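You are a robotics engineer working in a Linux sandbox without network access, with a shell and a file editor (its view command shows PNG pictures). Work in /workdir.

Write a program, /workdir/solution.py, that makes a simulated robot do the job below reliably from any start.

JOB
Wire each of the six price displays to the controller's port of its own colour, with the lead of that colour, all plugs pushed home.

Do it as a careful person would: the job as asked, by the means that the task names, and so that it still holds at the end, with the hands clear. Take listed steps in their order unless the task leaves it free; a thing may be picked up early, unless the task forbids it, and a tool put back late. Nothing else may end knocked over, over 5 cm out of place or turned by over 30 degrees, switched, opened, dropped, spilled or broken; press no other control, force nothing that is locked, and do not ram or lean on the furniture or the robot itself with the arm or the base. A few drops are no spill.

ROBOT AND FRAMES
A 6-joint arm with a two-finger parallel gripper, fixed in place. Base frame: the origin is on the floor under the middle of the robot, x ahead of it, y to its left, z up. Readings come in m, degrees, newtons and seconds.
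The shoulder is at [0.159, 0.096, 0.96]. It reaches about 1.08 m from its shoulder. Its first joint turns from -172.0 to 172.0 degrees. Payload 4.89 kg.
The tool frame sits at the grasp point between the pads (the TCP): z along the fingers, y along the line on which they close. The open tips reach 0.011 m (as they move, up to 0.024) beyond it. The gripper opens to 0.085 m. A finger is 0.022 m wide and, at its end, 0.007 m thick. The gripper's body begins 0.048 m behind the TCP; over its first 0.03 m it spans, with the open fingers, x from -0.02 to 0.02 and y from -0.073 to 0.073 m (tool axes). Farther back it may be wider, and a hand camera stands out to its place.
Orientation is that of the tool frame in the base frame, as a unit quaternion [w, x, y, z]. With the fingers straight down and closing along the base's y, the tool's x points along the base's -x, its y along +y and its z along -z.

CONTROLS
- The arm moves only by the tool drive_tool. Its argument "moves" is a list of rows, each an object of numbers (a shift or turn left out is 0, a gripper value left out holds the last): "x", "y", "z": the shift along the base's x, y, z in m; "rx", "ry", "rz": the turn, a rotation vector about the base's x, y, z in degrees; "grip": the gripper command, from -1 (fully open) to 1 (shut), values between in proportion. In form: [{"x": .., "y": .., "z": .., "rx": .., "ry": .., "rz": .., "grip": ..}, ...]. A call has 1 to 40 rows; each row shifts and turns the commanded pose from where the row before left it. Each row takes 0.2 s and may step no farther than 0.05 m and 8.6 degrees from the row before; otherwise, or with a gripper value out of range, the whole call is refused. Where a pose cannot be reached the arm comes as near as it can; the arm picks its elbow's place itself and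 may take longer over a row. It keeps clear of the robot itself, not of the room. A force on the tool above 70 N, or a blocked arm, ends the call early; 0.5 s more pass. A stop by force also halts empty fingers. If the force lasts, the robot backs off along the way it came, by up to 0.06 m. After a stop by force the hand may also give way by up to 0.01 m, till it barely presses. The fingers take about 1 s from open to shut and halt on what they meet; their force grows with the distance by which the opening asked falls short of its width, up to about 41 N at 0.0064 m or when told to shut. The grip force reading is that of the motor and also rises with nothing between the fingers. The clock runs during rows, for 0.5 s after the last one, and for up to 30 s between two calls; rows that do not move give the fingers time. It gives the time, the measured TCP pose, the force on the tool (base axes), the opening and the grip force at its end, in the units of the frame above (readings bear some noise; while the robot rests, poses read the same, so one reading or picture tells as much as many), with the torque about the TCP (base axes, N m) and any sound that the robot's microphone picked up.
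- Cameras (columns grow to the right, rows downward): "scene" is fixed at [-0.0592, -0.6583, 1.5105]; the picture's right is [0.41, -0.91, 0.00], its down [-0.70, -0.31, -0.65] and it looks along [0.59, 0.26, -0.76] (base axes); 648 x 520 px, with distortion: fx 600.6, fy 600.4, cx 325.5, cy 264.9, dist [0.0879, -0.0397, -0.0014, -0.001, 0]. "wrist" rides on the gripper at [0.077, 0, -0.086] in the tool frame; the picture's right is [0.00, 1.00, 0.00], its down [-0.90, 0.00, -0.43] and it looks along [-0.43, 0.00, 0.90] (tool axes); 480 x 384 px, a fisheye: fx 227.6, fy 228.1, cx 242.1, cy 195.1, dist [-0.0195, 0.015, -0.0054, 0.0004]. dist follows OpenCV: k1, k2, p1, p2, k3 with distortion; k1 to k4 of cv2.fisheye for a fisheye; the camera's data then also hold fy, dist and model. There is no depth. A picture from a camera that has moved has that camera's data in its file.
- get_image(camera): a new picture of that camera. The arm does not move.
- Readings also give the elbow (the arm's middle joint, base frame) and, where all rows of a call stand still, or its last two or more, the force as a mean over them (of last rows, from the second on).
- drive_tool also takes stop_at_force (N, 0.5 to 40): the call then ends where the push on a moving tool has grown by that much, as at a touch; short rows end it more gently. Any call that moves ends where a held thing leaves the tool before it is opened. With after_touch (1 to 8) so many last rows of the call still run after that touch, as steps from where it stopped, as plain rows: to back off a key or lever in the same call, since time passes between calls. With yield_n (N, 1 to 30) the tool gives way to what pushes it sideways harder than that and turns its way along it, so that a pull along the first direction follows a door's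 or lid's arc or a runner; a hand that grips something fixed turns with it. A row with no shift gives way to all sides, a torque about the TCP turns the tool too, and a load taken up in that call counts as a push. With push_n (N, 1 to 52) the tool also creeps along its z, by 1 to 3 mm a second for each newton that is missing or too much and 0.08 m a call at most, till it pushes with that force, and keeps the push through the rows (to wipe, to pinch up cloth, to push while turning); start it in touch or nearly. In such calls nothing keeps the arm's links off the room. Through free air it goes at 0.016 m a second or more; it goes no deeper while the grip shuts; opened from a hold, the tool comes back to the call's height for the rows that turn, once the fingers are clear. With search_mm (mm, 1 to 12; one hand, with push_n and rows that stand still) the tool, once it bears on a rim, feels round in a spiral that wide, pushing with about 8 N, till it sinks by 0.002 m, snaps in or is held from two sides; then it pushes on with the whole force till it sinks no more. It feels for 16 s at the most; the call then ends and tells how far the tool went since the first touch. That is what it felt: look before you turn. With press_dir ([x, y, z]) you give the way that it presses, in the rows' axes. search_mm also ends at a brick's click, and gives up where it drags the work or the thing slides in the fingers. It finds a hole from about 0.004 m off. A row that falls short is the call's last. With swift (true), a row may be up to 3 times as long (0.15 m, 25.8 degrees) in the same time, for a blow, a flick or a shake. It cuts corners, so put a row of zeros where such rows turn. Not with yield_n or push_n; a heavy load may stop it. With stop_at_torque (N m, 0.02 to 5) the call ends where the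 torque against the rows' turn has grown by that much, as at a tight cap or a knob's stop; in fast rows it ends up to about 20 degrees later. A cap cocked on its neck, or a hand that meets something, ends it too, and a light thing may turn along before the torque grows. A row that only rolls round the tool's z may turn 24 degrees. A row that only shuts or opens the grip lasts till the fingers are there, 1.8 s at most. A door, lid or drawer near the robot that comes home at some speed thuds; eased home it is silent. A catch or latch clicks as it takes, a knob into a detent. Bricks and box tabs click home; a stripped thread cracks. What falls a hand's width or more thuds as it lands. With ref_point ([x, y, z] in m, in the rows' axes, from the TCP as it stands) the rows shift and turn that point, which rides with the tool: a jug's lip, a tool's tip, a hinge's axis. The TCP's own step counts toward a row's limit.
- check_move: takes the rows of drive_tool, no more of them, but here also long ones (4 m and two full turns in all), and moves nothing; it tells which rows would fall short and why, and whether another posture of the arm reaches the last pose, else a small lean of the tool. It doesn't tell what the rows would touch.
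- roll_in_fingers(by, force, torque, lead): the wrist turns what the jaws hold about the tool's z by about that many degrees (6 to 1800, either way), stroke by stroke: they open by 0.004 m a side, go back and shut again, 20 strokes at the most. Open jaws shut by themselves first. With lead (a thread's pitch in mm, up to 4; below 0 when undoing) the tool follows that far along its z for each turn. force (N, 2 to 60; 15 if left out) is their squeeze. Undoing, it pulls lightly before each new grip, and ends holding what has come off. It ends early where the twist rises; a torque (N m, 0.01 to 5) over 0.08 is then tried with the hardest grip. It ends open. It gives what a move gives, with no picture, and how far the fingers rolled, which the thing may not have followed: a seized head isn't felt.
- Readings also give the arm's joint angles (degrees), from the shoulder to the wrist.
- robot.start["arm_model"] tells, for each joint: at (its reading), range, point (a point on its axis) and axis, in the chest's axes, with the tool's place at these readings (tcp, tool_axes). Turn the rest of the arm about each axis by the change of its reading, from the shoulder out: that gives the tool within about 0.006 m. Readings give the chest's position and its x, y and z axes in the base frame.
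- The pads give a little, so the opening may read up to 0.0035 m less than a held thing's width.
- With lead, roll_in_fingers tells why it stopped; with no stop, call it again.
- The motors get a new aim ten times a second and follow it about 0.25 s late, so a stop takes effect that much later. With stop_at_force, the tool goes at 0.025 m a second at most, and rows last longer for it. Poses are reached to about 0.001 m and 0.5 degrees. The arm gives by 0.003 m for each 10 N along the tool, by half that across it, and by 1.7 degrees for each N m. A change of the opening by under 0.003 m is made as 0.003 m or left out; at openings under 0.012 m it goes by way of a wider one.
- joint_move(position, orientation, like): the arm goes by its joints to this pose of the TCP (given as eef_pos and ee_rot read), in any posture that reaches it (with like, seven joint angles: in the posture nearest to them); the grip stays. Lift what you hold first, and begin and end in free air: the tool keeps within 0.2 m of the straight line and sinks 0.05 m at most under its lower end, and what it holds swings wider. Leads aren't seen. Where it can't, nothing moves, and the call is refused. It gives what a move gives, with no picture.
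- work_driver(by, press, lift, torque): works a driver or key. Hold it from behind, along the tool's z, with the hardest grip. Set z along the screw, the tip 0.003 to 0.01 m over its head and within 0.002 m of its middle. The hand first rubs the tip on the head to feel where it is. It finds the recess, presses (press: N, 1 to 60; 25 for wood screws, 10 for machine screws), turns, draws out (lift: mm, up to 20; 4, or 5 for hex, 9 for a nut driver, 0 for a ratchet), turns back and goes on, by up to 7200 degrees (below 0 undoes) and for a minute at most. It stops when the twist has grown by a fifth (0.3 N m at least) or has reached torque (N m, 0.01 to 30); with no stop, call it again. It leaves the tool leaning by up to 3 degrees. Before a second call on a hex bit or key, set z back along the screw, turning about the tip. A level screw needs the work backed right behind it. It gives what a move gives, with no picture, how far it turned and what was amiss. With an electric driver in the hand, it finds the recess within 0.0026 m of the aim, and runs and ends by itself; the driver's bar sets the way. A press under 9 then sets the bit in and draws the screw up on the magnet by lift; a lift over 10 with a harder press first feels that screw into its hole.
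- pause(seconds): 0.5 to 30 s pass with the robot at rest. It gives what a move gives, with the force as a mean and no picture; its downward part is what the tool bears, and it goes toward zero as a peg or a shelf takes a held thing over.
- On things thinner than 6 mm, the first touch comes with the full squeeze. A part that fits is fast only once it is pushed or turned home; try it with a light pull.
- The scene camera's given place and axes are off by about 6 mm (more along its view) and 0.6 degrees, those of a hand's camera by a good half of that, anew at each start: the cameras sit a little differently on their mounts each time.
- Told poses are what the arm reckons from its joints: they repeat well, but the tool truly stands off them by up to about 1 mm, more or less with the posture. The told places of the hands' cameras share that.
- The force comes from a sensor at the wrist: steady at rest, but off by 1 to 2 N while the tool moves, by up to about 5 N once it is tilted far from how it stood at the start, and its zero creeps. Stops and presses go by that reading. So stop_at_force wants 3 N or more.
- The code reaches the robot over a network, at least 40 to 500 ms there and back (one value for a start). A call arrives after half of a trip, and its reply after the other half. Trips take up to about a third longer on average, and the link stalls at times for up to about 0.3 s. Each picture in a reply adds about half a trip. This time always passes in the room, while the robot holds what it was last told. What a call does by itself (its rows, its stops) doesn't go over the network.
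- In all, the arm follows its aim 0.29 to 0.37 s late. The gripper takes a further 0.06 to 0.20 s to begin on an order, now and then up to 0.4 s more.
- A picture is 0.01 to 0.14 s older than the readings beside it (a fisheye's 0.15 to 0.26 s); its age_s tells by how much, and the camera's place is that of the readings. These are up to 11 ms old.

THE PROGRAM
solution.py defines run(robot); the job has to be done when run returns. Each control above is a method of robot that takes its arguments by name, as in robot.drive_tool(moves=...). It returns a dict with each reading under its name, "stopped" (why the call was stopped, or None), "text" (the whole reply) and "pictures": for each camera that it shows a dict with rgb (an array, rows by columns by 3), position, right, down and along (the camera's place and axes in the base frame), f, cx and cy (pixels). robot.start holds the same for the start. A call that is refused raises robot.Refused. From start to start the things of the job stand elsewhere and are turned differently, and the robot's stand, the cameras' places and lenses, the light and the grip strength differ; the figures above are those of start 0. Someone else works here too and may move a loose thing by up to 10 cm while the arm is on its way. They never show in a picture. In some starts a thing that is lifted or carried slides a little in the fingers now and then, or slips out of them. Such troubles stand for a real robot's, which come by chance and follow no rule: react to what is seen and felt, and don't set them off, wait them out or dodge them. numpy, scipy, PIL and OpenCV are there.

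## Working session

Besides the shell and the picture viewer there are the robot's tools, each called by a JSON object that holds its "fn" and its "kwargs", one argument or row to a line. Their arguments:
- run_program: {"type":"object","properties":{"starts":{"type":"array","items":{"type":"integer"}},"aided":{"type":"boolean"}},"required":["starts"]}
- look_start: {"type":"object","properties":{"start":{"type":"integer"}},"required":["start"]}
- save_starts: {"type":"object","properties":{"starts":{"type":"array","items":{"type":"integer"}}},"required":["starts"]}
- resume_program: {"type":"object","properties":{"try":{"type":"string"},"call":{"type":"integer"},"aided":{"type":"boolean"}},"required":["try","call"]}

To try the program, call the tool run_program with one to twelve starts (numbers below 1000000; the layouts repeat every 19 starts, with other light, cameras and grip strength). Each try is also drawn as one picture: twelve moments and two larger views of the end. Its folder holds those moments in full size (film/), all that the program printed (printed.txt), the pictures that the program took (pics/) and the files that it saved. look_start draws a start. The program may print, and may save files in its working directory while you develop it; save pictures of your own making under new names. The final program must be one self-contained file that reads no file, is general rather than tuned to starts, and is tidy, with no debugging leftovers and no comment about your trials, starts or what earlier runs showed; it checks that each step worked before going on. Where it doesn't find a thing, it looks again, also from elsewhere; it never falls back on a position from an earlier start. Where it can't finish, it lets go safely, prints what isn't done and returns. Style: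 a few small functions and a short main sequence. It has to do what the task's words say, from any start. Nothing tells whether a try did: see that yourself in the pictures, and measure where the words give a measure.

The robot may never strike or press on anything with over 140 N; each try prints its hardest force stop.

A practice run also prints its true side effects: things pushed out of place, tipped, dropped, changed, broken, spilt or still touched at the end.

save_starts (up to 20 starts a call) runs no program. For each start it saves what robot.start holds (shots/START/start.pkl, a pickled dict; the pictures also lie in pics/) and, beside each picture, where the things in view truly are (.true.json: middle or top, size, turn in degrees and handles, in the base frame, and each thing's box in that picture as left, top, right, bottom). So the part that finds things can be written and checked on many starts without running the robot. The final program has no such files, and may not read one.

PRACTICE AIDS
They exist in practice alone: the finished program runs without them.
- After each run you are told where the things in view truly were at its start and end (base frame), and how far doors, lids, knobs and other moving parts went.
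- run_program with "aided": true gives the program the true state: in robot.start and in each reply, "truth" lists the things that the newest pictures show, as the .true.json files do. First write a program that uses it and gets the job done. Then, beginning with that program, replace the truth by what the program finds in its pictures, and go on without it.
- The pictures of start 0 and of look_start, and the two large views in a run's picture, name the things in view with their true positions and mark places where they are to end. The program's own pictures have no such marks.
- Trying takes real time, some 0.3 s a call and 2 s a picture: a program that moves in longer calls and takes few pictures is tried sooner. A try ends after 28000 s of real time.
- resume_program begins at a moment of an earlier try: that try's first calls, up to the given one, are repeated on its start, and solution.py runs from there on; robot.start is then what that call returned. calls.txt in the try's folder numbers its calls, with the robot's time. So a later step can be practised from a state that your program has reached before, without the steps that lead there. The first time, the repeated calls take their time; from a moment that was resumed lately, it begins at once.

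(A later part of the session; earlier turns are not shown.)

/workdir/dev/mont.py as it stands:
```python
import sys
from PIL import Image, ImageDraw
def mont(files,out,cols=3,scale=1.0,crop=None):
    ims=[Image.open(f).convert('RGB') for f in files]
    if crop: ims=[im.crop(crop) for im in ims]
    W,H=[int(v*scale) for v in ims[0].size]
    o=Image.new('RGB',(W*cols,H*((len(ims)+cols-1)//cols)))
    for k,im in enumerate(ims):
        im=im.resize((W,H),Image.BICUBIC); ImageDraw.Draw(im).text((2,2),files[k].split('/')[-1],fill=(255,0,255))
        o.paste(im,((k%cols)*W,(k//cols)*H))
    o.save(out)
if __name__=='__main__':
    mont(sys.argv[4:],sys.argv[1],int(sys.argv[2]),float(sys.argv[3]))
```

View /workdir/v/a.png

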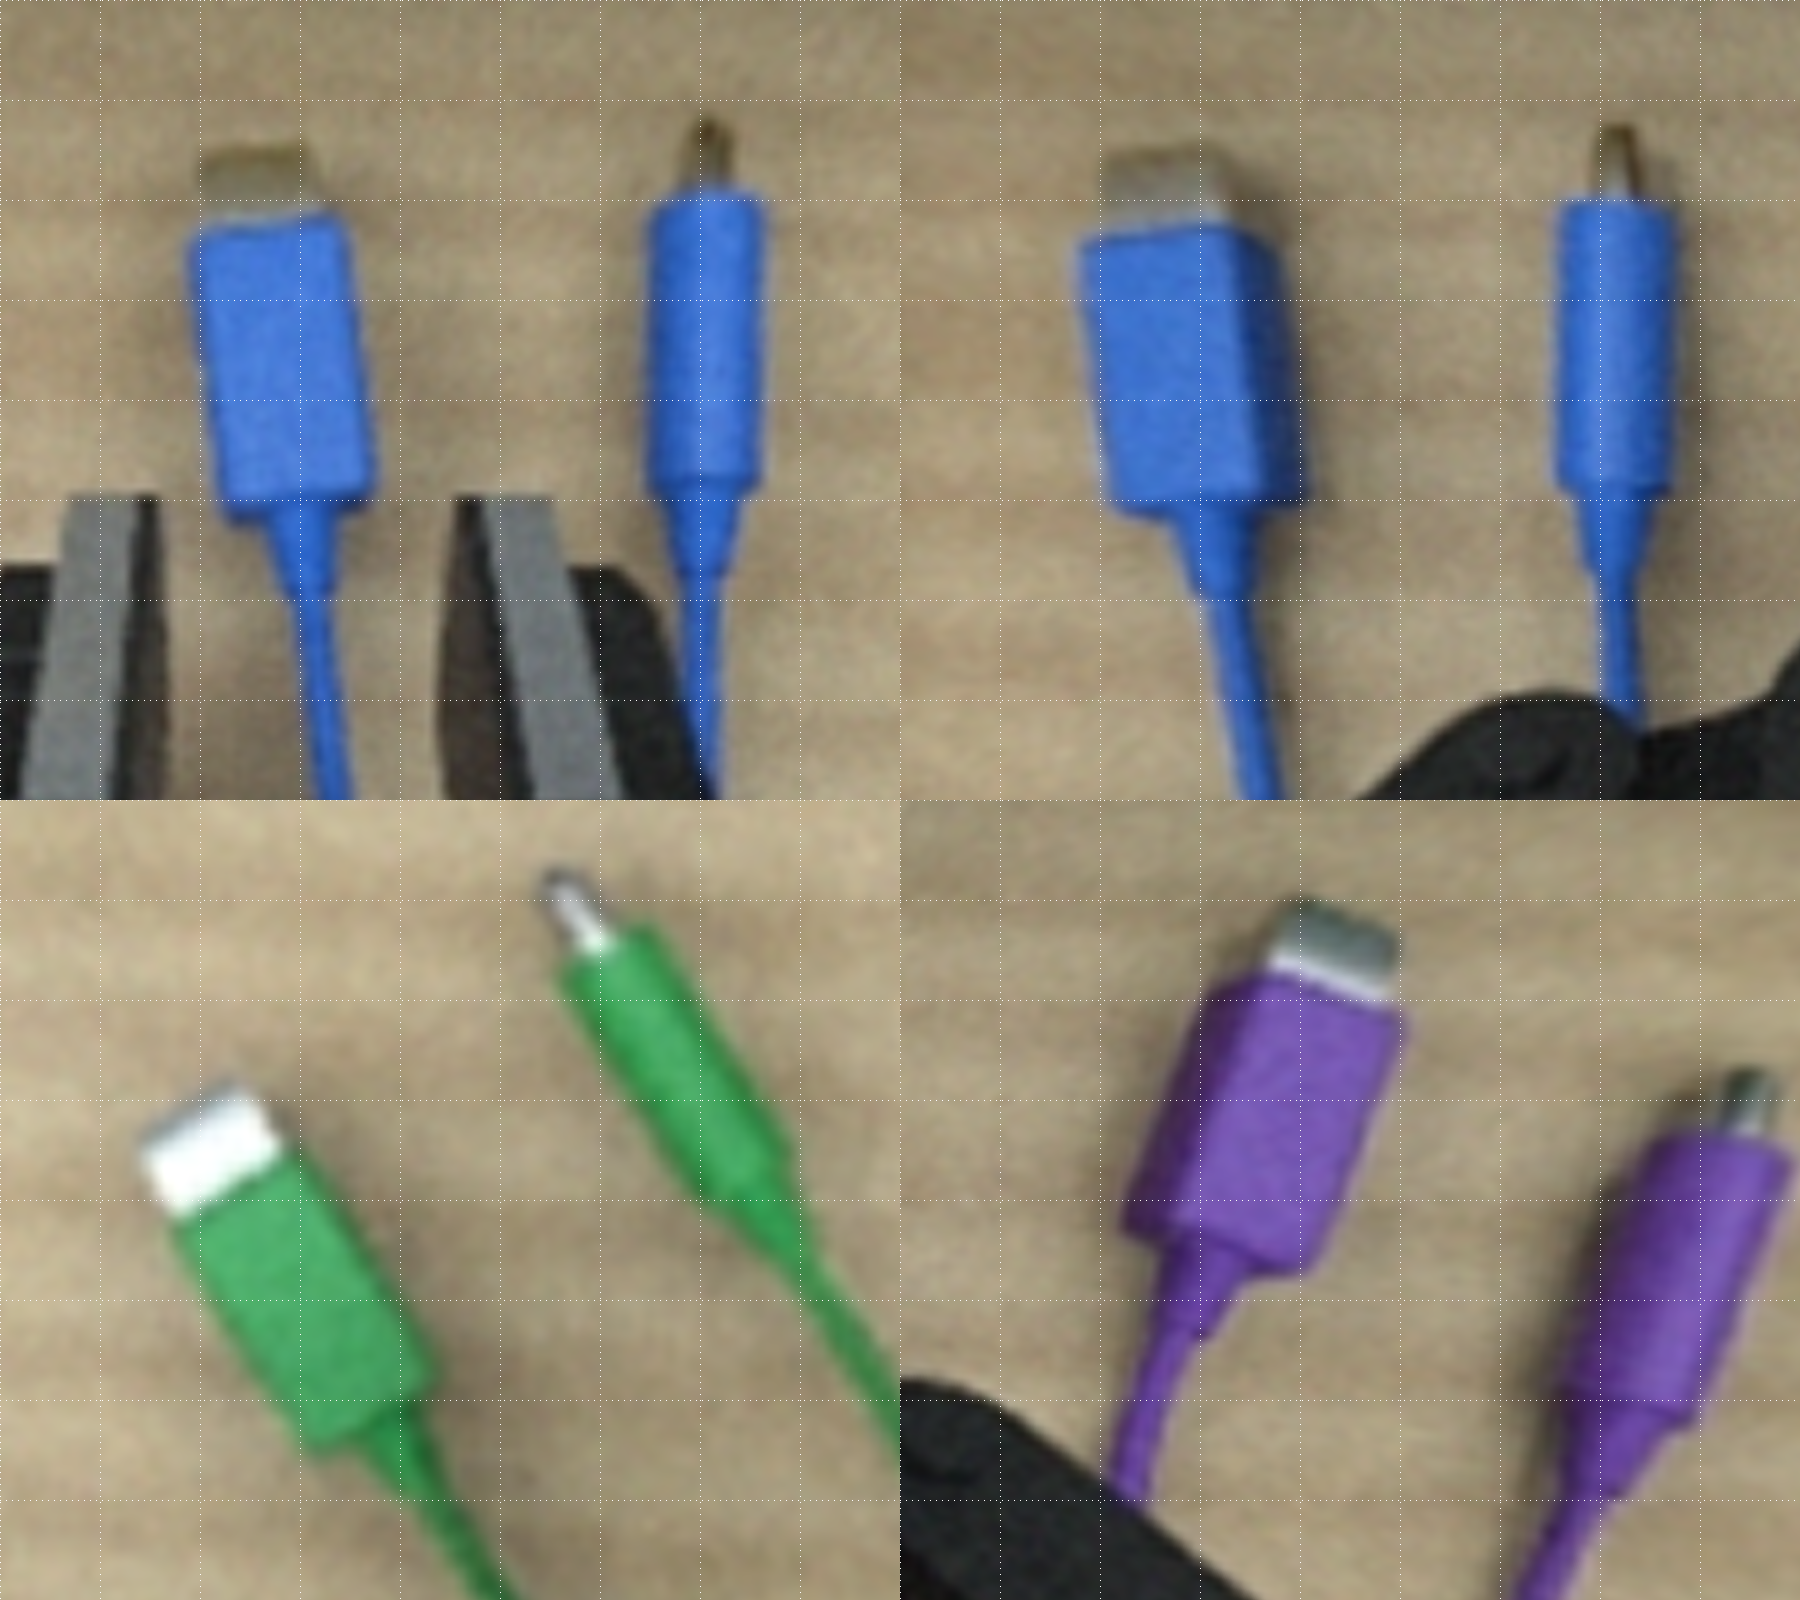

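```bash
cd /workdir; cat > dev/base.py <<'EOF'
import numpy as np, time, pickle
from scipy.spatial.transform import Rotation as Rot
np.set_printoptions(precision=4,suppress=True,linewidth=200)
def pose(r):
    w,x,y,z=r['ee_rot']; return np.array(r['eef_pos'],float),Rot.from_quat([x,y,z,w]).as_matrix()
def fwd(h): return np.array([np.cos(np.radians(h)),np.sin(np.radians(h)),0])
UP=np.array([0,0,1.])
def hand(heading,pitch,roll=0):
    p=np.radians(pitch); f=fwd(heading)
    z=f*np.sin(p)-UP*np.cos(p); x=-f*np.cos(p)-UP*np.sin(p)
    return Rot.from_rotvec(f*np.radians(roll)).as_matrix()@np.c_[x,np.cross(z,x),z]
def gripcmd(w): return float(np.clip(1-2*w/0.085,-1,1))
class A:
    def __init__(s,robot): s.robot=robot; s.r=robot.start; s.p,s.R=pose(s.r)
    def drive(s,rows,tag='',**kw):
        r=s.robot.drive_tool(moves=rows,**kw); s.r=r
        for w in rows:
            s.p=s.p+[w.get(k,0) for k in'xyz']; s.R=Rot.from_rotvec([w.get('r'+k,0) for k in'xyz'],degrees=True).as_matrix()@s.R
        p,R=pose(r)
        print(tag,'t',r['t'],'pos',p,'err',np.round((p-s.p)*1000,1),np.round(Rot.from_matrix(R@s.R.T).as_rotvec(degrees=True),2),'F',r['force'],r.get('mean force'),'T',r['ft_torque'],'open',r['opening'],r['finger_force'],'|',r['stopped'],{k:v for k,v in r.items() if k not in s.robot.start and k not in('mean force','joints allow a turn about the tool\'s z of')})
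        if r['stopped'] or 'push_n' in kw: s.p,s.R=p,R
        return r
    def go(s,p,R=None,grip=None,step=0.045,tag='go',still=1,**kw):
        R=s.R if R is None else R
        d=np.array(p)-s.p; rv=Rot.from_matrix(R@s.R.T).as_rotvec(degrees=True)
        n=int(max(1,np.ceil(np.linalg.norm(d)/step),np.ceil(np.linalg.norm(rv)/8)))
        row=dict(zip(['x','y','z','rx','ry','rz'],map(float,np.r_[d,rv]/n)))
        if grip is not None: row['grip']=grip
        return s.drive([row]*n+[{}]*still,tag,**kw)
    def grip(s,g): return s.drive([{'grip':g},{},{}],'grip')
    def pic(s,c='wrist'):
        r=s.robot.get_image(camera=c); return r
EOF
cat dev/base.py - > solution.py <<'EOF'
def run(robot):
    a=A(robot)
    a.go([0.45,-0.45,0.95],hand(-90,20)); r=a.pic(); print(r['text'],r['taken'],r['pictures']['wrist']['age_s'])
    a.go([0.51,-0.54,0.87],hand(-90,20)); a.pic()
    a.go([0.51,-0.57,0.83],hand(-90,20)); a.pic()
    a.go([0.35,-0.52,0.80],hand(-90,20),gripcmd(0.016))
    a.go([0.35,-0.52,0.775]); a.pic()
    a.go([0.35,-0.52,0.75],step=0.002,stop_at_force=4,tag='touch'); a.pic()
    print(a.r['text'])
    a.go([0.35,-0.52,0.80]); 
    for w in (0,0.012,0.02,0.024,0.03,0.04): a.grip(gripcmd(w)); a.pic()
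    c=np.array([0.264,-0.47,0.7455]); h=-58; f=fwd(h); R=hand(h,20)
    # lowest corner of the pads relative to the TCP
    tcp=c-0.005*f-0.0085*f*0.5; tcp[2]=0.74+0.0235*np.cos(np.radians(20))+0.011*np.sin(np.radians(20))+0.001
    a.go(tcp+[0,0,0.05]+0.04*f,R,gripcmd(0.028)); a.pic()
    a.go(tcp+[0,0,0.03],R); a.pic()
    a.go(tcp,step=0.01); a.pic()
    a.grip(1); a.pic(); a.pic('scene')
    a.go(tcp+[0,0,0.031],step=0.01); a.pic(); a.pic('scene')
    a.go([0.4625,-0.5,tcp[2]+0.06],hand(-90,20),step=0.02); a.pic(); a.pic('scene')
    a.go([0.4625,-0.57,tcp[2]+0.031],hand(-90,20),step=0.02); a.pic(); a.pic('scene')
    a.go([0.4625,-0.585,tcp[2]+0.031],hand(-90,20),step=0.02); a.pic(); a.pic('scene')
EOF
```

```text
(no output)
```

{"fn": "run_program", "kwargs": {
  "starts": [0],
  "aided": true
}}

```text
start 0: the program ran to its end; ended at 52 s after 45 calls; force stops 0; side effects: pd green lead flat is still touched; picture: runs/004_start0/film.png
truly, at the start (base frame, m): red lead middle [0.707, -0.385, 0.744]; red flat plug middle [0.663, -0.496, 0.746], turned 148.0 degrees; red round plug middle [0.624, -0.474, 0.746], turned 148.0 degrees; orange lead middle [0.705, -0.457, 0.743]; orange flat plug middle [0.746, -0.57, 0.745], turned -172.0 degrees; orange round plug middle [0.703, -0.579, 0.746], turned -169.0 degrees; yellow lead middle [0.551, -0.41, 0.743]; yellow flat plug middle [0.504, -0.52, 0.745], turned 153.0 degrees; yellow round plug middle [0.469, -0.499, 0.746], turned 145.0 degrees; green lead middle [0.182, -0.381, 0.742]; green flat plug middle [0.264, -0.47, 0.745], turned -148.0 degrees; green round plug middle [0.227, -0.493, 0.746], turned -148.0 degrees; blue lead middle [0.618, -0.45, 0.743]; blue flat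 plug middle [0.651, -0.567, 0.745], turned -173.0 degrees; blue round plug middle [0.609, -0.57, 0.746], turned 179.0 degrees; purple lead middle [0.44, -0.437, 0.742]
truly, at the end (base frame, m): red flat plug middle [0.663, -0.496, 0.746], turned 148.0 degrees; red round plug middle [0.624, -0.474, 0.746], turned 148.0 degrees; orange lead middle [0.705, -0.457, 0.743]; orange flat plug middle [0.746, -0.57, 0.745], turned -172.0 degrees; orange round plug middle [0.703, -0.579, 0.746], turned -169.0 degrees; yellow lead middle [0.551, -0.41, 0.743]; yellow flat plug middle [0.504, -0.52, 0.745], turned 153.0 degrees; yellow round plug middle [0.469, -0.499, 0.746], turned 145.0 degrees; green lead middle [0.387, -0.455, 0.751]; green flat plug middle [0.463, -0.594, 0.776], turned 180.0 degrees; green round plug middle [0.23, -0.501, 0.746], turned 127.0 degrees; blue lead middle [0.618, -0.45, 0.743]; blue flat plug middle [0.651, -0.567, 0.745], turned -173.0 degrees; blue round plug middle [0.609, -0.57, 0.746], turned 179.0 degrees; purple lead middle [0.44, -0.437, 0.742]; purple flat plug middle [0.443, -0.562, 0.745], turned 159.0 degrees
 now lies on the row's line, as far along as the tool got
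go t 16.0 pos [ 0.3505 -0.5201  0.8004] err [ 0.5 -0.1  0.4] [-0.09 -0.09 -0.07] F [-1.5, -0.4, -0.1] None T [0.08, -0.24, 0.07] open 0.0155 0.1 | None {}
grip t 18.0 pos [ 0.3506 -0.5201  0.8004] err [ 0.6 -0.1  0.4] [-0.09 -0.09 -0.07] F [-1.9, -0.3, 0.0] [-1.59, -0.5, -0.02] T [0.06, -0.3, 0.07] open 0.0 33.0 | None {}
grip t 20.4 pos [ 0.3506 -0.5201  0.8004] err [ 0.6 -0.1  0.4] [-0.09 -0.09 -0.07] F [-1.8, -0.5, -0.2] [-1.64, -0.52, -0.03] T [0.09, -0.28, 0.08] open 0.0119 0.1 | None {}
grip t 22.6 pos [ 0.3506 -0.5201  0.8004] err [ 0.6 -0.1  0.4] [-0.09 -0.09 -0.07] F [-1.6, -0.5, -0.1] [-1.63, -0.5, -0.04] T [0.08, -0.26, 0.07] open 0.0201 0.1 | None {}
grip t 24.8 pos [ 0.3506 -0.5201  0.8004] err [ 0.6 -0.1  0.4] [-0.09 -0.09 -0.07] F [-1.5, -0.7, 0.0] [-1.65, -0.54, -0.02] T [0.13, -0.24, 0.06] open 0.0241 0.1 | None {}
grip t 27.0 pos [ 0.3506 -0.5201  0.8004] err [ 0.6 -0.1  0.4] [-0.09 -0.09 -0.07] F [-1.6, -0.4, -0.2] [-1.62, -0.52, -0.03] T [0.07, -0.26, 0.07] open 0.03 0.1 | None {}
grip t 29.3 pos [ 0.3506 -0.5201  0.8004] err [ 0.6 -0.1  0.4] [-0.09 -0.09 -0.07] F [-1.7, -0.4, 0.0] [-1.63, -0.5, 0.0] T [0.07, -0.26, 0.08] open 0.0399 0.1 | None {}
go t 31.7 pos [ 0.2807 -0.4962  0.8162] err [ 0.4 -0.1 -0.6] [-0.35  0.04 -0.01] F [-1.0, -0.7, -0.1] None T [0.1, -0.17, 0.06] open 0.0281 0.0 | None {}
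go t 33.5 pos [ 0.2591 -0.462   0.7971] err [0.  0.2 0.3] [ 0.13  0.16 -0.09] F [-0.8, -1.3, -0.1] None T [0.19, -0.15, 0.07] open 0.0281 0.1 | None {}
go t 35.9 pos [ 0.2592 -0.4621  0.7665] err [ 0.1  0.1 -0.3] [ 0.13  0.16 -0.09] F [-1.1, -0.6, 0.0] None T [0.08, -0.18, 0.07] open 0.0281 0.2 | None {}
grip t 38.5 pos [ 0.2592 -0.4621  0.7667] err [ 0.1  0.1 -0.1] [ 0.13  0.16 -0.09] F [-1.3, -0.8, 0.5] [-1.16, -0.72, 0.37] T [0.15, -0.19, 0.08] open 0.0158 40.6 | None {}
go t 41.5 pos [ 0.2593 -0.4619  0.7978] err [ 0.2  0.3 -0. ] [ 0.13  0.16 -0.09] F [-0.9, -0.6, -0.4] None T [0.07, -0.16, 0.04] open 0.0158 40.7 | None {}
go t 45.7 pos [ 0.463  -0.4995  0.8268] err [ 0.5  0.5 -0. ] [-0.12  0.21 -0.2 ] F [-1.8, -0.8, -0.3] None T [0.09, -0.28, 0.09] open 0.0158 40.4 | None {}
go t 48.6 pos [ 0.4628 -0.5696  0.7976] err [ 0.3  0.4 -0.2] [-0.12  0.21 -0.2 ] F [-1.3, -0.1, 0.1] None T [0.06, -0.21, 0.06] open 0.0158 40.5 | None {}
go t 50.9 pos [ 0.4624 -0.5847  0.7975] err [-0.1  0.3 -0.3] [-0.12  0.21 -0.2 ] F [-1.1, -0.9, -0.1] None T [0.15, -0.18, 0.06] open 0.0158 40.8 | None {}
```

```bash
cd /workdir; head -c 3500 runs/004_start0/printed.txt; ls runs/004_start0/pics/*.png | xargs -n1 basename | tr '\n' ' '; W=($(ls runs/004_start0/pics/*wrist.png)); python3 dev/mont.py v/a.png 4 1.0 ${W[@]:1:5} ${W[@]:12:8} ; python3 dev/mont.py v/b.png 3 1.0 $(ls runs/004_start0/pics/*scene.png)
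```

```text
go t 3.4 pos [ 0.4491 -0.4496  0.9499] err [-0.9  0.4 -0.1] [-0.2  -0.03 -0.16] F [-0.8, -0.7, 0.3] None T [0.11, -0.15, 0.04] open 0.0851 0.1 | None {}
taken  0.198
go t 5.7 pos [ 0.5095 -0.5394  0.8699] err [-0.5  0.6 -0.1] [-0.19 -0.01 -0.08] F [-1.0, 0.1, -0.3] None T [-0.01, -0.19, 0.06] open 0.0851 0.0 | None {}
go t 7.7 pos [ 0.5095 -0.5701  0.8296] err [-0.5 -0.1 -0.4] [-0.19 -0.01 -0.08] F [-0.6, -0.3, -0.3] None T [0.05, -0.11, 0.04] open 0.0851 0.1 | None {}
go t 10.1 pos [ 0.3488 -0.5195  0.7999] err [-1.2  0.5 -0.1] [-0.12 -0.08  0.01] F [-1.0, -0.4, 0.0] None T [0.09, -0.18, 0.06] open 0.0155 0.0 | None {}
go t 11.5 pos [ 0.3489 -0.5196  0.7752] err [-1.1  0.4  0.2] [-0.12 -0.08  0.01] F [-1.3, -0.9, -0.2] None T [0.14, -0.22, 0.06] open 0.0155 0.0 | None {}
touch t 14.2 pos [ 0.3492 -0.5193  0.7663] err [-0.8  0.7 16.3] [-0.03  0.01  0.08] F [-0.9, -0.7, 0.3] None T [0.08, -0.17, 0.06] open 0.0155 0.0 | stopped in row 7: the force on the tool changed by as much as was asked; the commanded pose now lies on the row's line, as far along as the tool got {'stopped in row 7': "the force on the tool changed by as much as was asked; the commanded pose now lies on the row's line, as far along as the tool got"}
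t: 14.2
eef_pos: [0.3492, -0.5193, 0.7663]
ee_rot: [0.123, 0.696, 0.697, -0.123]
force: [-0.9, -0.7, 0.3]
ft_torque: [0.08, -0.17, 0.06]
opening: 0.0155
finger_force: 0.0
joint angles: [-71.3, 34.0, 0.0, 119.7, 172.8, 96.3, 17.6]
elbow: [0.143, -0.2231, 1.3121]
joints allow a turn about the tool's z of: [150.0, -190.0]
chest position: [0.0001, -0.0, 0.96]
chest axes: [[1.0, 0.0, 0.0], [0.0, 1.0, 0.0], [0.0, 0.0, 1.0]]
stopped in row 7: the force on the tool changed by as much as was asked; the commanded pose now lies on the row's line, as far along as the tool got
go t 16.0 pos [ 0.3505 -0.5201  0.8004] err [ 0.5 -0.1  0.4] [-0.09 -0.09 -0.07] F [-1.5, -0.4, -0.1] None T [0.08, -0.24, 0.07] open 0.0155 0.1 | None {}
grip t 18.0 pos [ 0.3506 -0.5201  0.8004] err [ 0.6 -0.1  0.4] [-0.09 -0.09 -0.07] F [-1.9, -0.3, 0.0] [-1.59, -0.5, -0.02] T [0.06, -0.3, 0.07] open 0.0 33.0 | None {}
grip t 20.4 pos [ 0.3506 -0.5201  0.8004] err [ 0.6 -0.1  0.4] [-0.09 -0.09 -0.07] F [-1.8, -0.5, -0.2] [-1.64, -0.52, -0.03] T [0.09, -0.28, 0.08] open 0.0119 0.1 | None {}
grip t 22.6 pos [ 0.3506 -0.5201  0.8004] err [ 0.6 -0.1  0.4] [-0.09 -0.09 -0.07] F [-1.6, -0.5, -0.1] [-1.63, -0.5, -0.04] T [0.08, -0.26, 0.07] open 0.0201 0.1 | None {}
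grip t 24.8 pos [ 0.3506 -0.5201  0.8004] err [ 0.6 -0.1  0.4] [-0.09 -0.09 -0.07] F [-1.5, -0.7, 0.0] [-1.65, -0.54, -0.02] T [0.13, -0.24, 0.06] open 0.0241 0.1 | None {}
grip t 27.0 pos [ 0.3506 -0.5201  0.8004] err [ 0.6 -0.1  0.4] [-0.09 -0.09 -0.07] F [-1.6, -0.4, -0.2] [-1.62, -0.52, -0.03] T [0.07, -0.26, 0.07] open 0.03 0.1 | None {}
grip t 29.3 pos [ 0.3506 -0.5201  0.8004] err [ 0.6 -0.1  0.4] [-0.09 -0.09 -0.07] F [-1.7, -0.4, 0.0] [-1.63, -0.5, 0.0] T [0.07, -0.26, 0.08] open 0.0399 0.1 | None {}
go t 31.7 pos [ 0.2807 -0.4962  0.8162] err [ 0.4 -0.1 -0.6] [-0.35  0.04 -0.01] F [-1.0, -0.7, -0.1] None T [0.1, -0.17, 0.06] open 0.0281 0.0 | None {}
go t 33.5 pos [ 0.2591 -0.462   0.7971] err [0.  0.2 0.3] [ 0.13  0.16 -0.09] F [-0.8, -1.3, -0.1] None T [0.19, -0.15, 0.07] open 0.0281 0.1 | None {}
go t 35.9 pos [ 0.2592 -0.4621  0.7665] err [ 0.1  0.1 -0.3] [ 0.13  0.16 -0.09] F [-1.1, -0.6, 0.0] None T [0.08, -0.18, 0.07] open 0.0281 0.2 | None {}
grip t 38.5 pos [ 0.2592 -0.4621  0.7667] err [000_scene.png 000_wrist.png 002_wrist.png 005_wrist.png 007_wrist.png 011_wrist.png 013_wrist.png 017_wrist.png 019_wrist.png 021_wrist.png 024_wrist.png 026_wrist.png 028_wrist.png 031_wrist.png 033_wrist.png 035_wrist.png 038_wrist.png 039_scene.png 041_wrist.png 042_scene.png 044_wrist.png 045_scene.png 047_wrist.png 048_scene.png 050_wrist.png 051_scene.png 
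```

View /workdir/v/a.png

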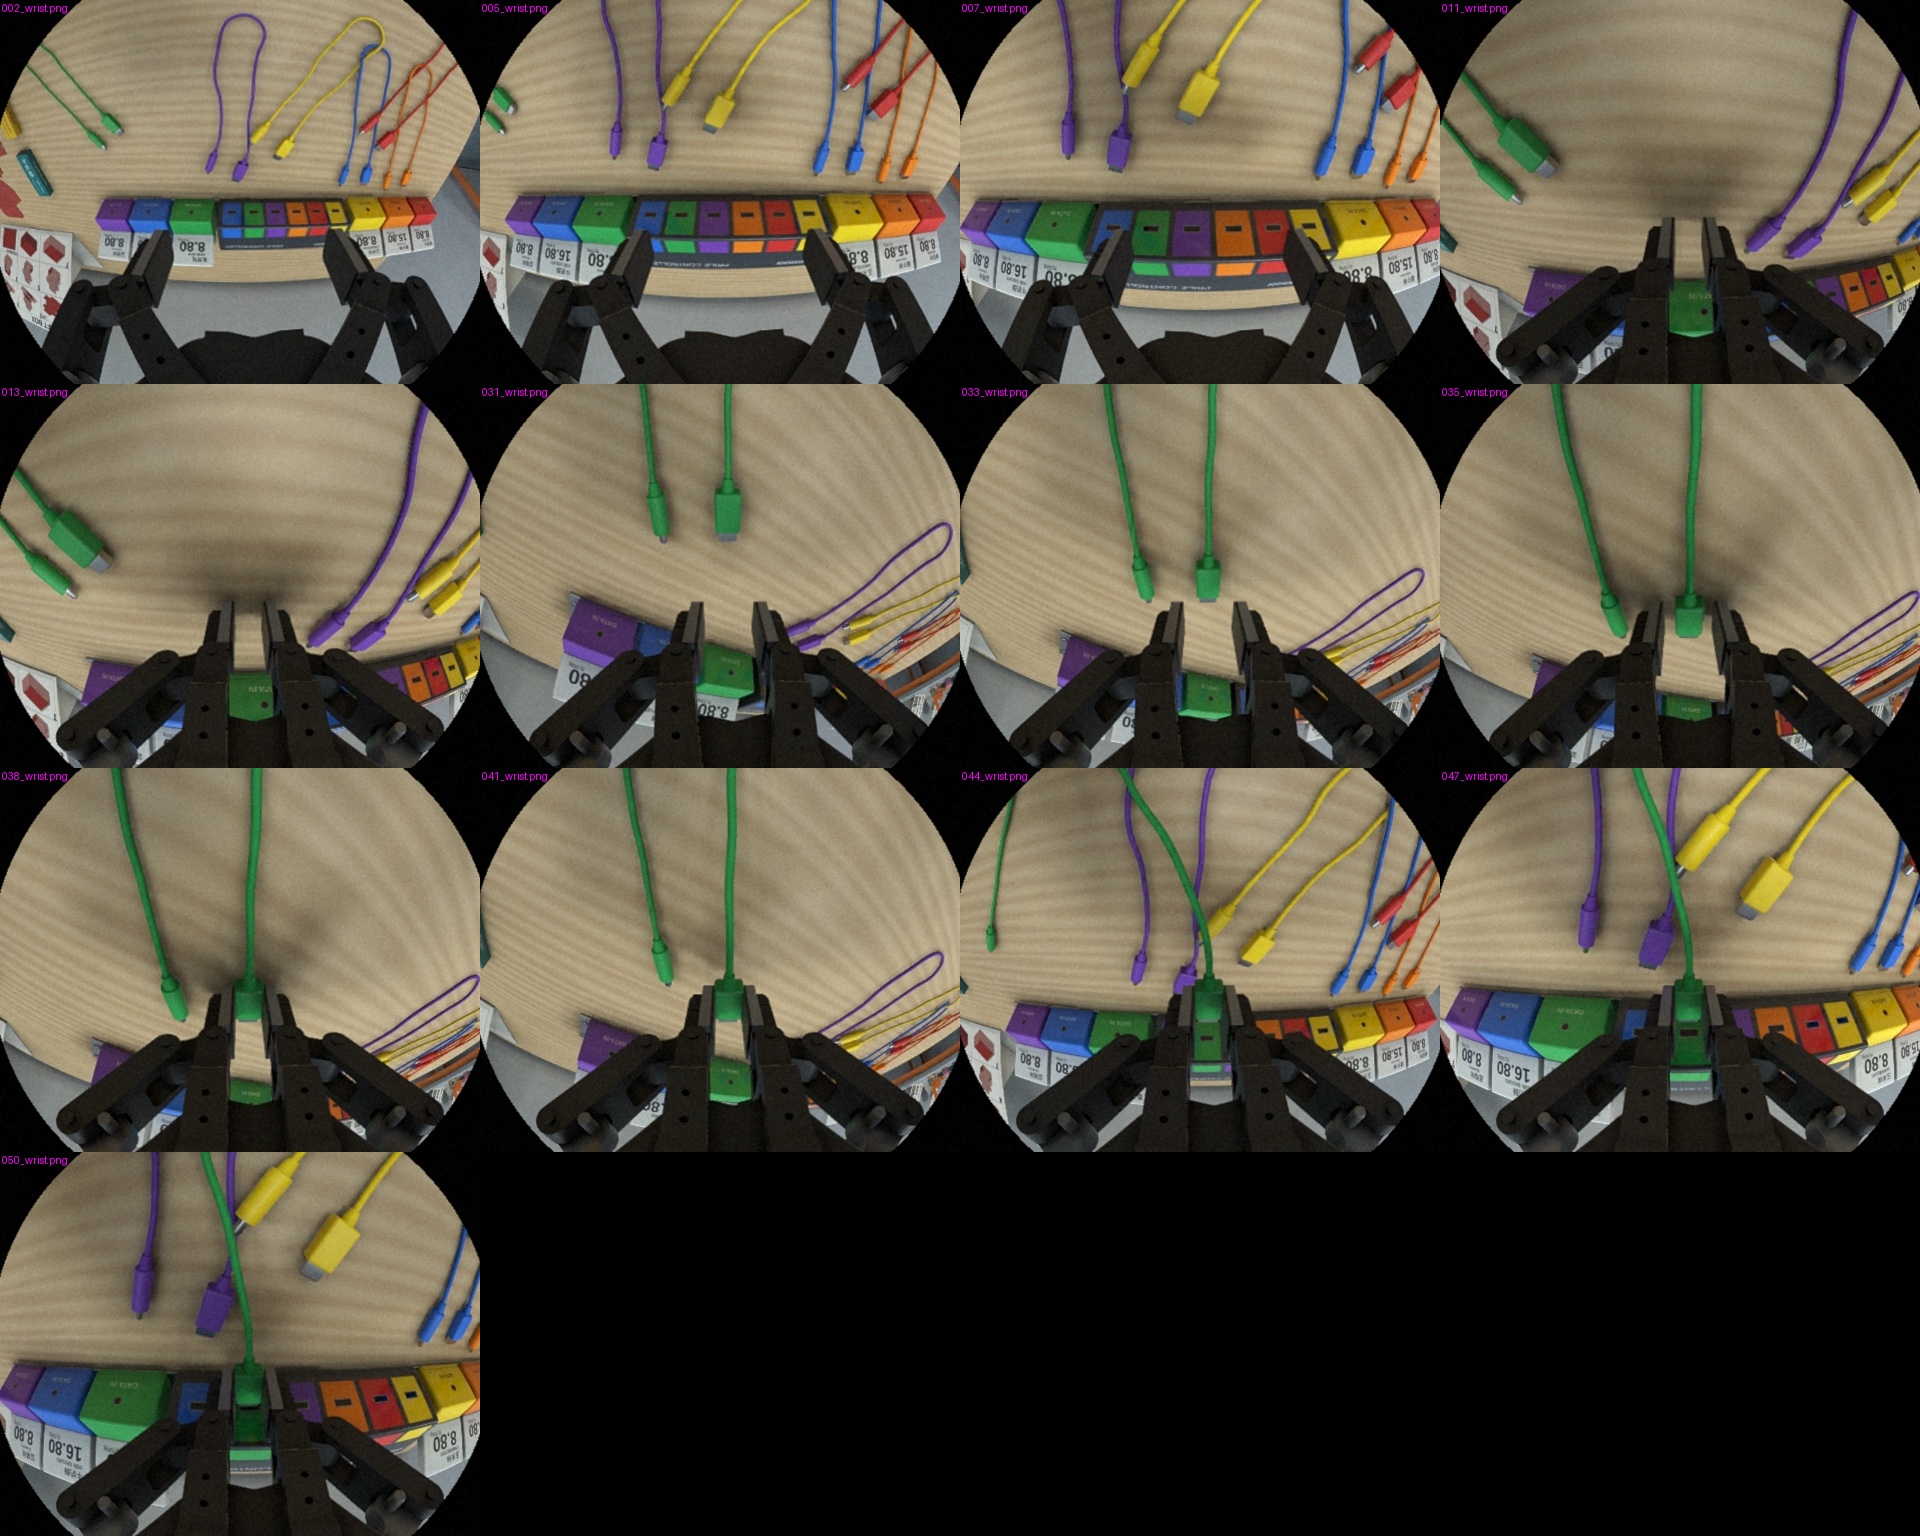

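View /workdir/v/b.png

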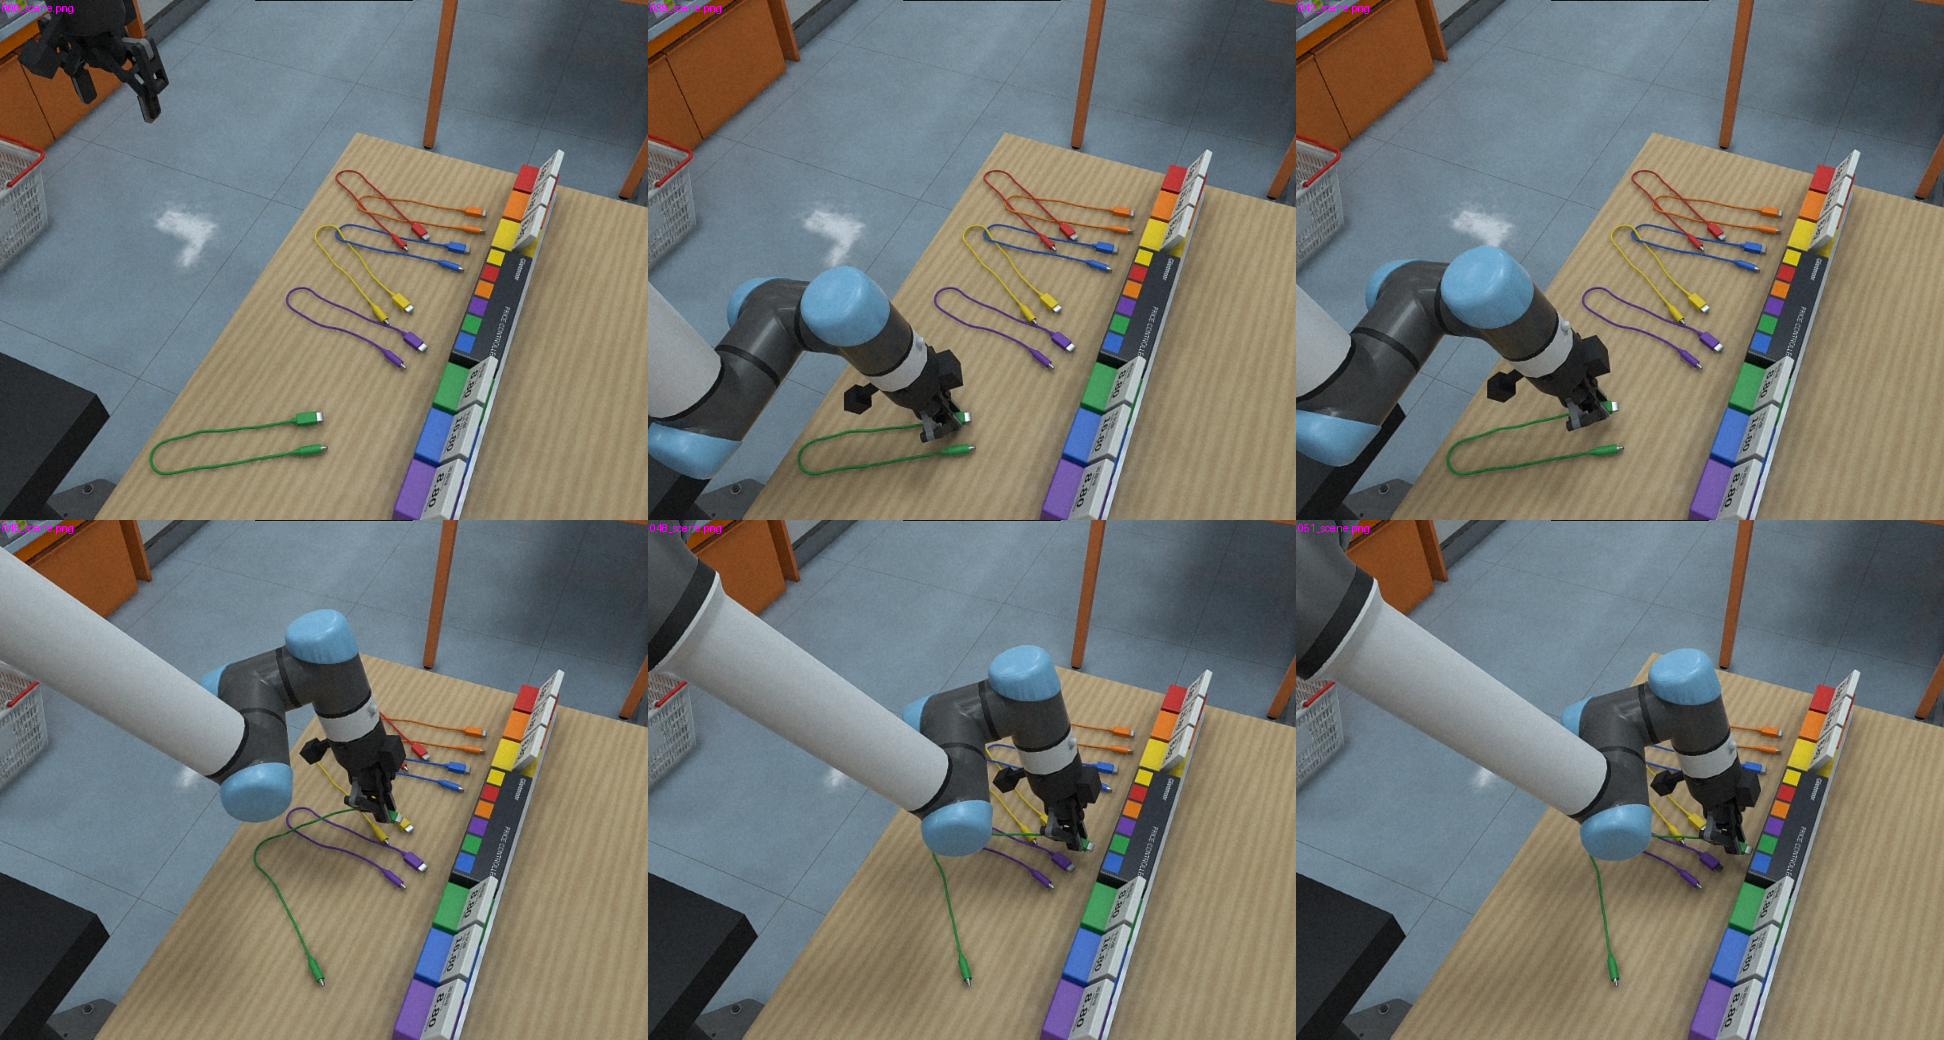

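```bash
cd /workdir; tail -3 runs/004_start0/calls.txt; cat dev/base.py - > solution.py <<'EOF'
def truth(a,name,c='scene'):
    r=a.pic(c); T=r['truth']
    if isinstance(T,dict): T=T.get('things',T)
    for t in T:
        if t['name']==name: print('   truth',t['centre'],t['yaw'],t['tilt'],t['foot_top_z'])
def run(robot):
    r=robot.pause(seconds=0.5); robot.start.update(r)
    a=A(robot); f=fwd(-90)
    print(a.r['text'][-600:])
    for k in range(24):
        r=a.go(a.p+0.001*f,still=2,tag=f'step{k}')
        if abs(r['force'][1])>30: break
    truth(a,'green flat plug'); a.pic()
    print(a.r['text'][:900])
EOF
```

```text
43 50.9 s drive_tool
44 51.2 s get_image
45 51.6 s get_image
```

{"fn": "resume_program", "kwargs": {
  "try": "004_start0",
  "call": 45,
  "aided": true
}}

```text
start 0: the program ran to its end; ended at 91 s after 27 calls; force stops 0; side effects: pd green lead flat is still touched; picture: runs/005_start0/film.png
truly, at the start (base frame, m): red lead middle [0.707, -0.385, 0.744]; red flat plug middle [0.663, -0.496, 0.746], turned 148.0 degrees; red round plug middle [0.624, -0.474, 0.746], turned 148.0 degrees; orange lead middle [0.705, -0.457, 0.743]; orange flat plug middle [0.746, -0.57, 0.745], turned -172.0 degrees; orange round plug middle [0.703, -0.579, 0.746], turned -169.0 degrees; yellow lead middle [0.551, -0.41, 0.743]; yellow flat plug middle [0.504, -0.52, 0.745], turned 153.0 degrees; yellow round plug middle [0.469, -0.499, 0.746], turned 145.0 degrees; green lead middle [0.182, -0.381, 0.742]; green flat plug middle [0.264, -0.47, 0.745], turned -148.0 degrees; green round plug middle [0.227, -0.493, 0.746], turned -148.0 degrees; blue lead middle [0.618, -0.45, 0.743]; blue flat plug middle [0.651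, -0.567, 0.745], turned -173.0 degrees; blue round plug middle [0.609, -0.57, 0.746], turned 179.0 degrees; purple lead middle [0.44, -0.437, 0.742]
truly, at the end (base frame, m): red lead middle [0.707, -0.385, 0.744]; red flat plug middle [0.663, -0.496, 0.746], turned 148.0 degrees; red round plug middle [0.624, -0.474, 0.746], turned 148.0 degrees; orange lead middle [0.705, -0.457, 0.743]; orange flat plug middle [0.746, -0.57, 0.745], turned -172.0 degrees; orange round plug middle [0.703, -0.579, 0.746], turned -169.0 degrees; yellow lead middle [0.551, -0.41, 0.743]; yellow flat plug middle [0.504, -0.52, 0.745], turned 153.0 degrees; yellow round plug middle [0.469, -0.499, 0.746], turned 145.0 degrees; green lead middle [0.391, -0.465, 0.751]; green flat plug middle [0.464, -0.607, 0.776], turned -180.0 degrees; green round plug middle [0.231, -0.501, 0.746], turned 123.0 degrees; blue lead middle [0.618, -0.45, 0.743]; blue flat plug middle [0.651, -0.567, 0.745], turned -173.0 degrees; blue round plug middle [0.609, -0.57, 0.746], turned 179.0 degrees; purple lead middle [0.44, -0.437, 0.742]
, 12.4, 1.7] [1.08, 12.33, 1.93] T [0.34, -0.18, 0.08] open 0.0158 40.5 | None {}
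step13 t 74.8 pos [ 0.4633 -0.5937  0.7973] err [ 0.7  5.2 -0.2] [0.84 0.04 0.24] F [-0.2, 14.3, 1.9] [-0.08, 14.34, 1.93] T [0.39, -0.19, 0.07] open 0.0158 41.0 | None {}
step14 t 76.3 pos [ 0.4634 -0.5973  0.7973] err [ 0.8  2.6 -0.2] [ 0.41 -0.04  0.25] F [0.6, 7.7, 0.8] [0.75, 7.96, 0.64] T [0.24, -0.13, 0.06] open 0.0158 40.2 | None {'heard': 'snap'}
step15 t 77.9 pos [ 0.4634 -0.5977  0.7973] err [ 0.8  3.2 -0.2] [0.49 0.04 0.24] F [0.2, 9.3, 1.1] [0.38, 9.06, 1.22] T [0.23, -0.15, 0.06] open 0.0158 41.0 | None {}
step16 t 79.5 pos [ 0.4634 -0.5978  0.7973] err [ 0.8  4.1 -0.2] [0.49 0.04 0.24] F [0.3, 10.5, 1.2] [0.19, 10.31, 1.42] T [0.22, -0.13, 0.03] open 0.0158 40.9 | None {}
step17 t 81.0 pos [ 0.4634 -0.5978  0.7973] err [ 0.8  5.1 -0.2] [ 0.75 -0.05  0.17] F [0.8, 14.1, 1.9] [0.69, 13.96, 1.9] T [0.31, -0.16, 0.05] open 0.0158 40.3 | None {}
step18 t 82.5 pos [ 0.4635 -0.5978  0.7974] err [ 0.9  6.1 -0.1] [0.84 0.04 0.24] F [-0.4, 17.0, 2.4] [-0.37, 16.94, 2.35] T [0.38, -0.12, 0.03] open 0.0158 41.2 | None {}
step19 t 84.1 pos [ 0.4635 -0.5979  0.7974] err [ 0.9  7.  -0.1] [1.   0.04 0.24] F [-1.5, 19.8, 3.1] [-1.69, 19.58, 3.01] T [0.38, -0.04, -0.02] open 0.0158 40.7 | None {}
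step20 t 85.7 pos [ 0.4635 -0.598   0.7975] err [0.9 7.9 0. ] [1.08 0.12 0.22] F [-0.8, 23.0, 3.5] [-0.87, 22.91, 3.68] T [0.44, -0.1, 0.01] open 0.0158 41.2 | None {}
step21 t 87.2 pos [ 0.4635 -0.5981  0.7975] err [0.9 8.8 0. ] [1.32 0.2  0.21] F [-2.1, 25.4, 4.3] [-1.9, 25.34, 4.33] T [0.49, -0.09, 0.0] open 0.0158 41.0 | None {}
step22 t 88.8 pos [ 0.4635 -0.5982  0.7976] err [0.9 9.7 0.1] [1.49 0.05 0.32] F [-1.0, 28.9, 4.9] [-1.26, 28.55, 4.95] T [0.55, -0.09, 0.0] open 0.0158 40.5 | None {}
step23 t 90.3 pos [ 0.4636 -0.5982  0.7977] err [ 1.  10.7  0.2] [1.57 0.13 0.3 ] F [-2.4, 31.7, 5.4] [-2.27, 31.24, 5.38] T [0.59, -0.07, -0.03] open 0.0158 40.7 | None {}
   truth [0.464, -0.607, 0.776] -180.0 89 [0.77, 0.782]
t: 90.3
eef_pos: [0.4636, -0.5982, 0.7977]
ee_rot: [0.112, 0.697, 0.699, -0.116]
force: [-2.4, 31.7, 5.4]
mean force: [-2.27, 31.24, 5.38]
ft_torque: [0.59, -0.07, -0.03]
opening: 0.0158
finger_force: 40.7
joint angles: [-63.9, 41.1, 0.0, 95.0, 152.6, 98.4, 24.8]
elbow: [0.189, -0.2478, 1.2799]
joints allow a turn about the tool's z of: [150.0, -200.0]
chest position: [-0.0001, 0.0007, 0.96]
chest axes: [[1.0, 0.0, 0.0001], [0.0, 1.0, -0.0008], [-0.0001, 0.0008, 1.0]]
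```

```bash
cd /workdir; grep step runs/005_start0/printed.txt | cut -c1-150 | head -16; ls runs/005_start0/pics | tail -4; python3 dev/mont.py v/a.png 1 3.0 $(ls runs/005_start0/pics/*wrist.png | tail -1)
```

```text
step0 t 54.7 pos [ 0.4629 -0.5855  0.7973] err [ 0.3  0.4 -0.2] [0. 0. 0.] F [-0.8, -1.0, -0.4] [-0.95, -1.01, -0.29] T [0.14, -0.14, 0.04] open 0.015
step1 t 56.2 pos [ 0.4625 -0.5869  0.7973] err [-0.1  0.  -0.2] [0. 0. 0.] F [-1.4, -0.4, 0.3] [-1.25, -0.55, 0.09] T [0.1, -0.22, 0.06] open 0.0158 4
step2 t 57.8 pos [ 0.4628 -0.5879  0.7972] err [ 0.2  0.  -0.3] [0. 0. 0.] F [-1.2, -0.4, -0.1] [-1.33, -0.4, -0.05] T [0.1, -0.19, 0.06] open 0.0158 
step3 t 59.3 pos [ 0.4634 -0.5886  0.7967] err [ 0.8  0.3 -0.8] [0.17 0.01 0.08] F [-0.9, 0.8, -0.5] [-0.96, 0.51, -0.36] T [0.1, -0.17, 0.06] open 0.
step4 t 60.9 pos [ 0.463  -0.5891  0.7971] err [ 0.4  0.8 -0.4] [ 0.08 -0.05  0.17] F [-0.9, 2.2, -0.5] [-0.88, 2.09, -0.46] T [0.12, -0.26, 0.11] ope
step5 t 62.5 pos [ 0.463  -0.5893  0.7972] err [ 0.4  1.6 -0.3] [ 0.17 -0.15  0.11] F [-0.2, 3.8, -0.1] [-0.42, 3.69, -0.05] T [0.15, -0.23, 0.09] ope
step6 t 64.0 pos [ 0.4632 -0.5903  0.7972] err [ 0.6  1.6 -0.3] [0.33 0.01 0.08] F [-0.1, 5.0, 0.5] [-0.28, 5.04, 0.29] T [0.16, -0.17, 0.06] open 0.0
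step7 t 65.5 pos [ 0.4633 -0.5906  0.7972] err [ 0.7  2.3 -0.3] [0.33 0.01 0.08] F [-0.5, 5.7, 0.8] [-0.61, 5.75, 0.63] T [0.17, -0.17, 0.07] open 0.0
step8 t 67.1 pos [ 0.4635 -0.5913  0.7972] err [ 0.9  2.6 -0.3] [ 0.41 -0.04  0.25] F [0.6, 8.7, 1.1] [0.65, 8.41, 1.17] T [0.21, -0.16, 0.08] open 0.
step9 t 68.6 pos [ 0.4635 -0.5914  0.7972] err [ 0.9  3.5 -0.3] [ 0.59 -0.05  0.17] F [0.6, 9.4, 1.2] [0.55, 9.41, 1.29] T [0.22, -0.14, 0.07] open 0.
step10 t 70.1 pos [ 0.4636 -0.5924  0.7972] err [ 1.   3.5 -0.3] [ 0.59 -0.05  0.17] F [0.3, 9.1, 1.3] [0.03, 8.87, 1.32] T [0.29, -0.19, 0.08] open 0
step11 t 71.7 pos [ 0.4636 -0.5929  0.7973] err [ 1.   4.  -0.2] [ 0.59 -0.05  0.17] F [-0.6, 10.8, 2.0] [-0.73, 10.69, 1.76] T [0.32, -0.14, 0.04] op
step12 t 73.2 pos [ 0.4636 -0.5931  0.7973] err [ 1.   4.8 -0.2] [ 0.67 -0.1   0.35] F [1.2, 12.4, 1.7] [1.08, 12.33, 1.93] T [0.34, -0.18, 0.08] open
step13 t 74.8 pos [ 0.4633 -0.5937  0.7973] err [ 0.7  5.2 -0.2] [0.84 0.04 0.24] F [-0.2, 14.3, 1.9] [-0.08, 14.34, 1.93] T [0.39, -0.19, 0.07] open 
step14 t 76.3 pos [ 0.4634 -0.5973  0.7973] err [ 0.8  2.6 -0.2] [ 0.41 -0.04  0.25] F [0.6, 7.7, 0.8] [0.75, 7.96, 0.64] T [0.24, -0.13, 0.06] open 0
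step15 t 77.9 pos [ 0.4634 -0.5977  0.7973] err [ 0.8  3.2 -0.2] [0.49 0.04 0.24] F [0.2, 9.3, 1.1] [0.38, 9.06, 1.22] T [0.23, -0.15, 0.06] open 0.01
086_scene.json
086_scene.png
087_wrist.json
087_wrist.png
```

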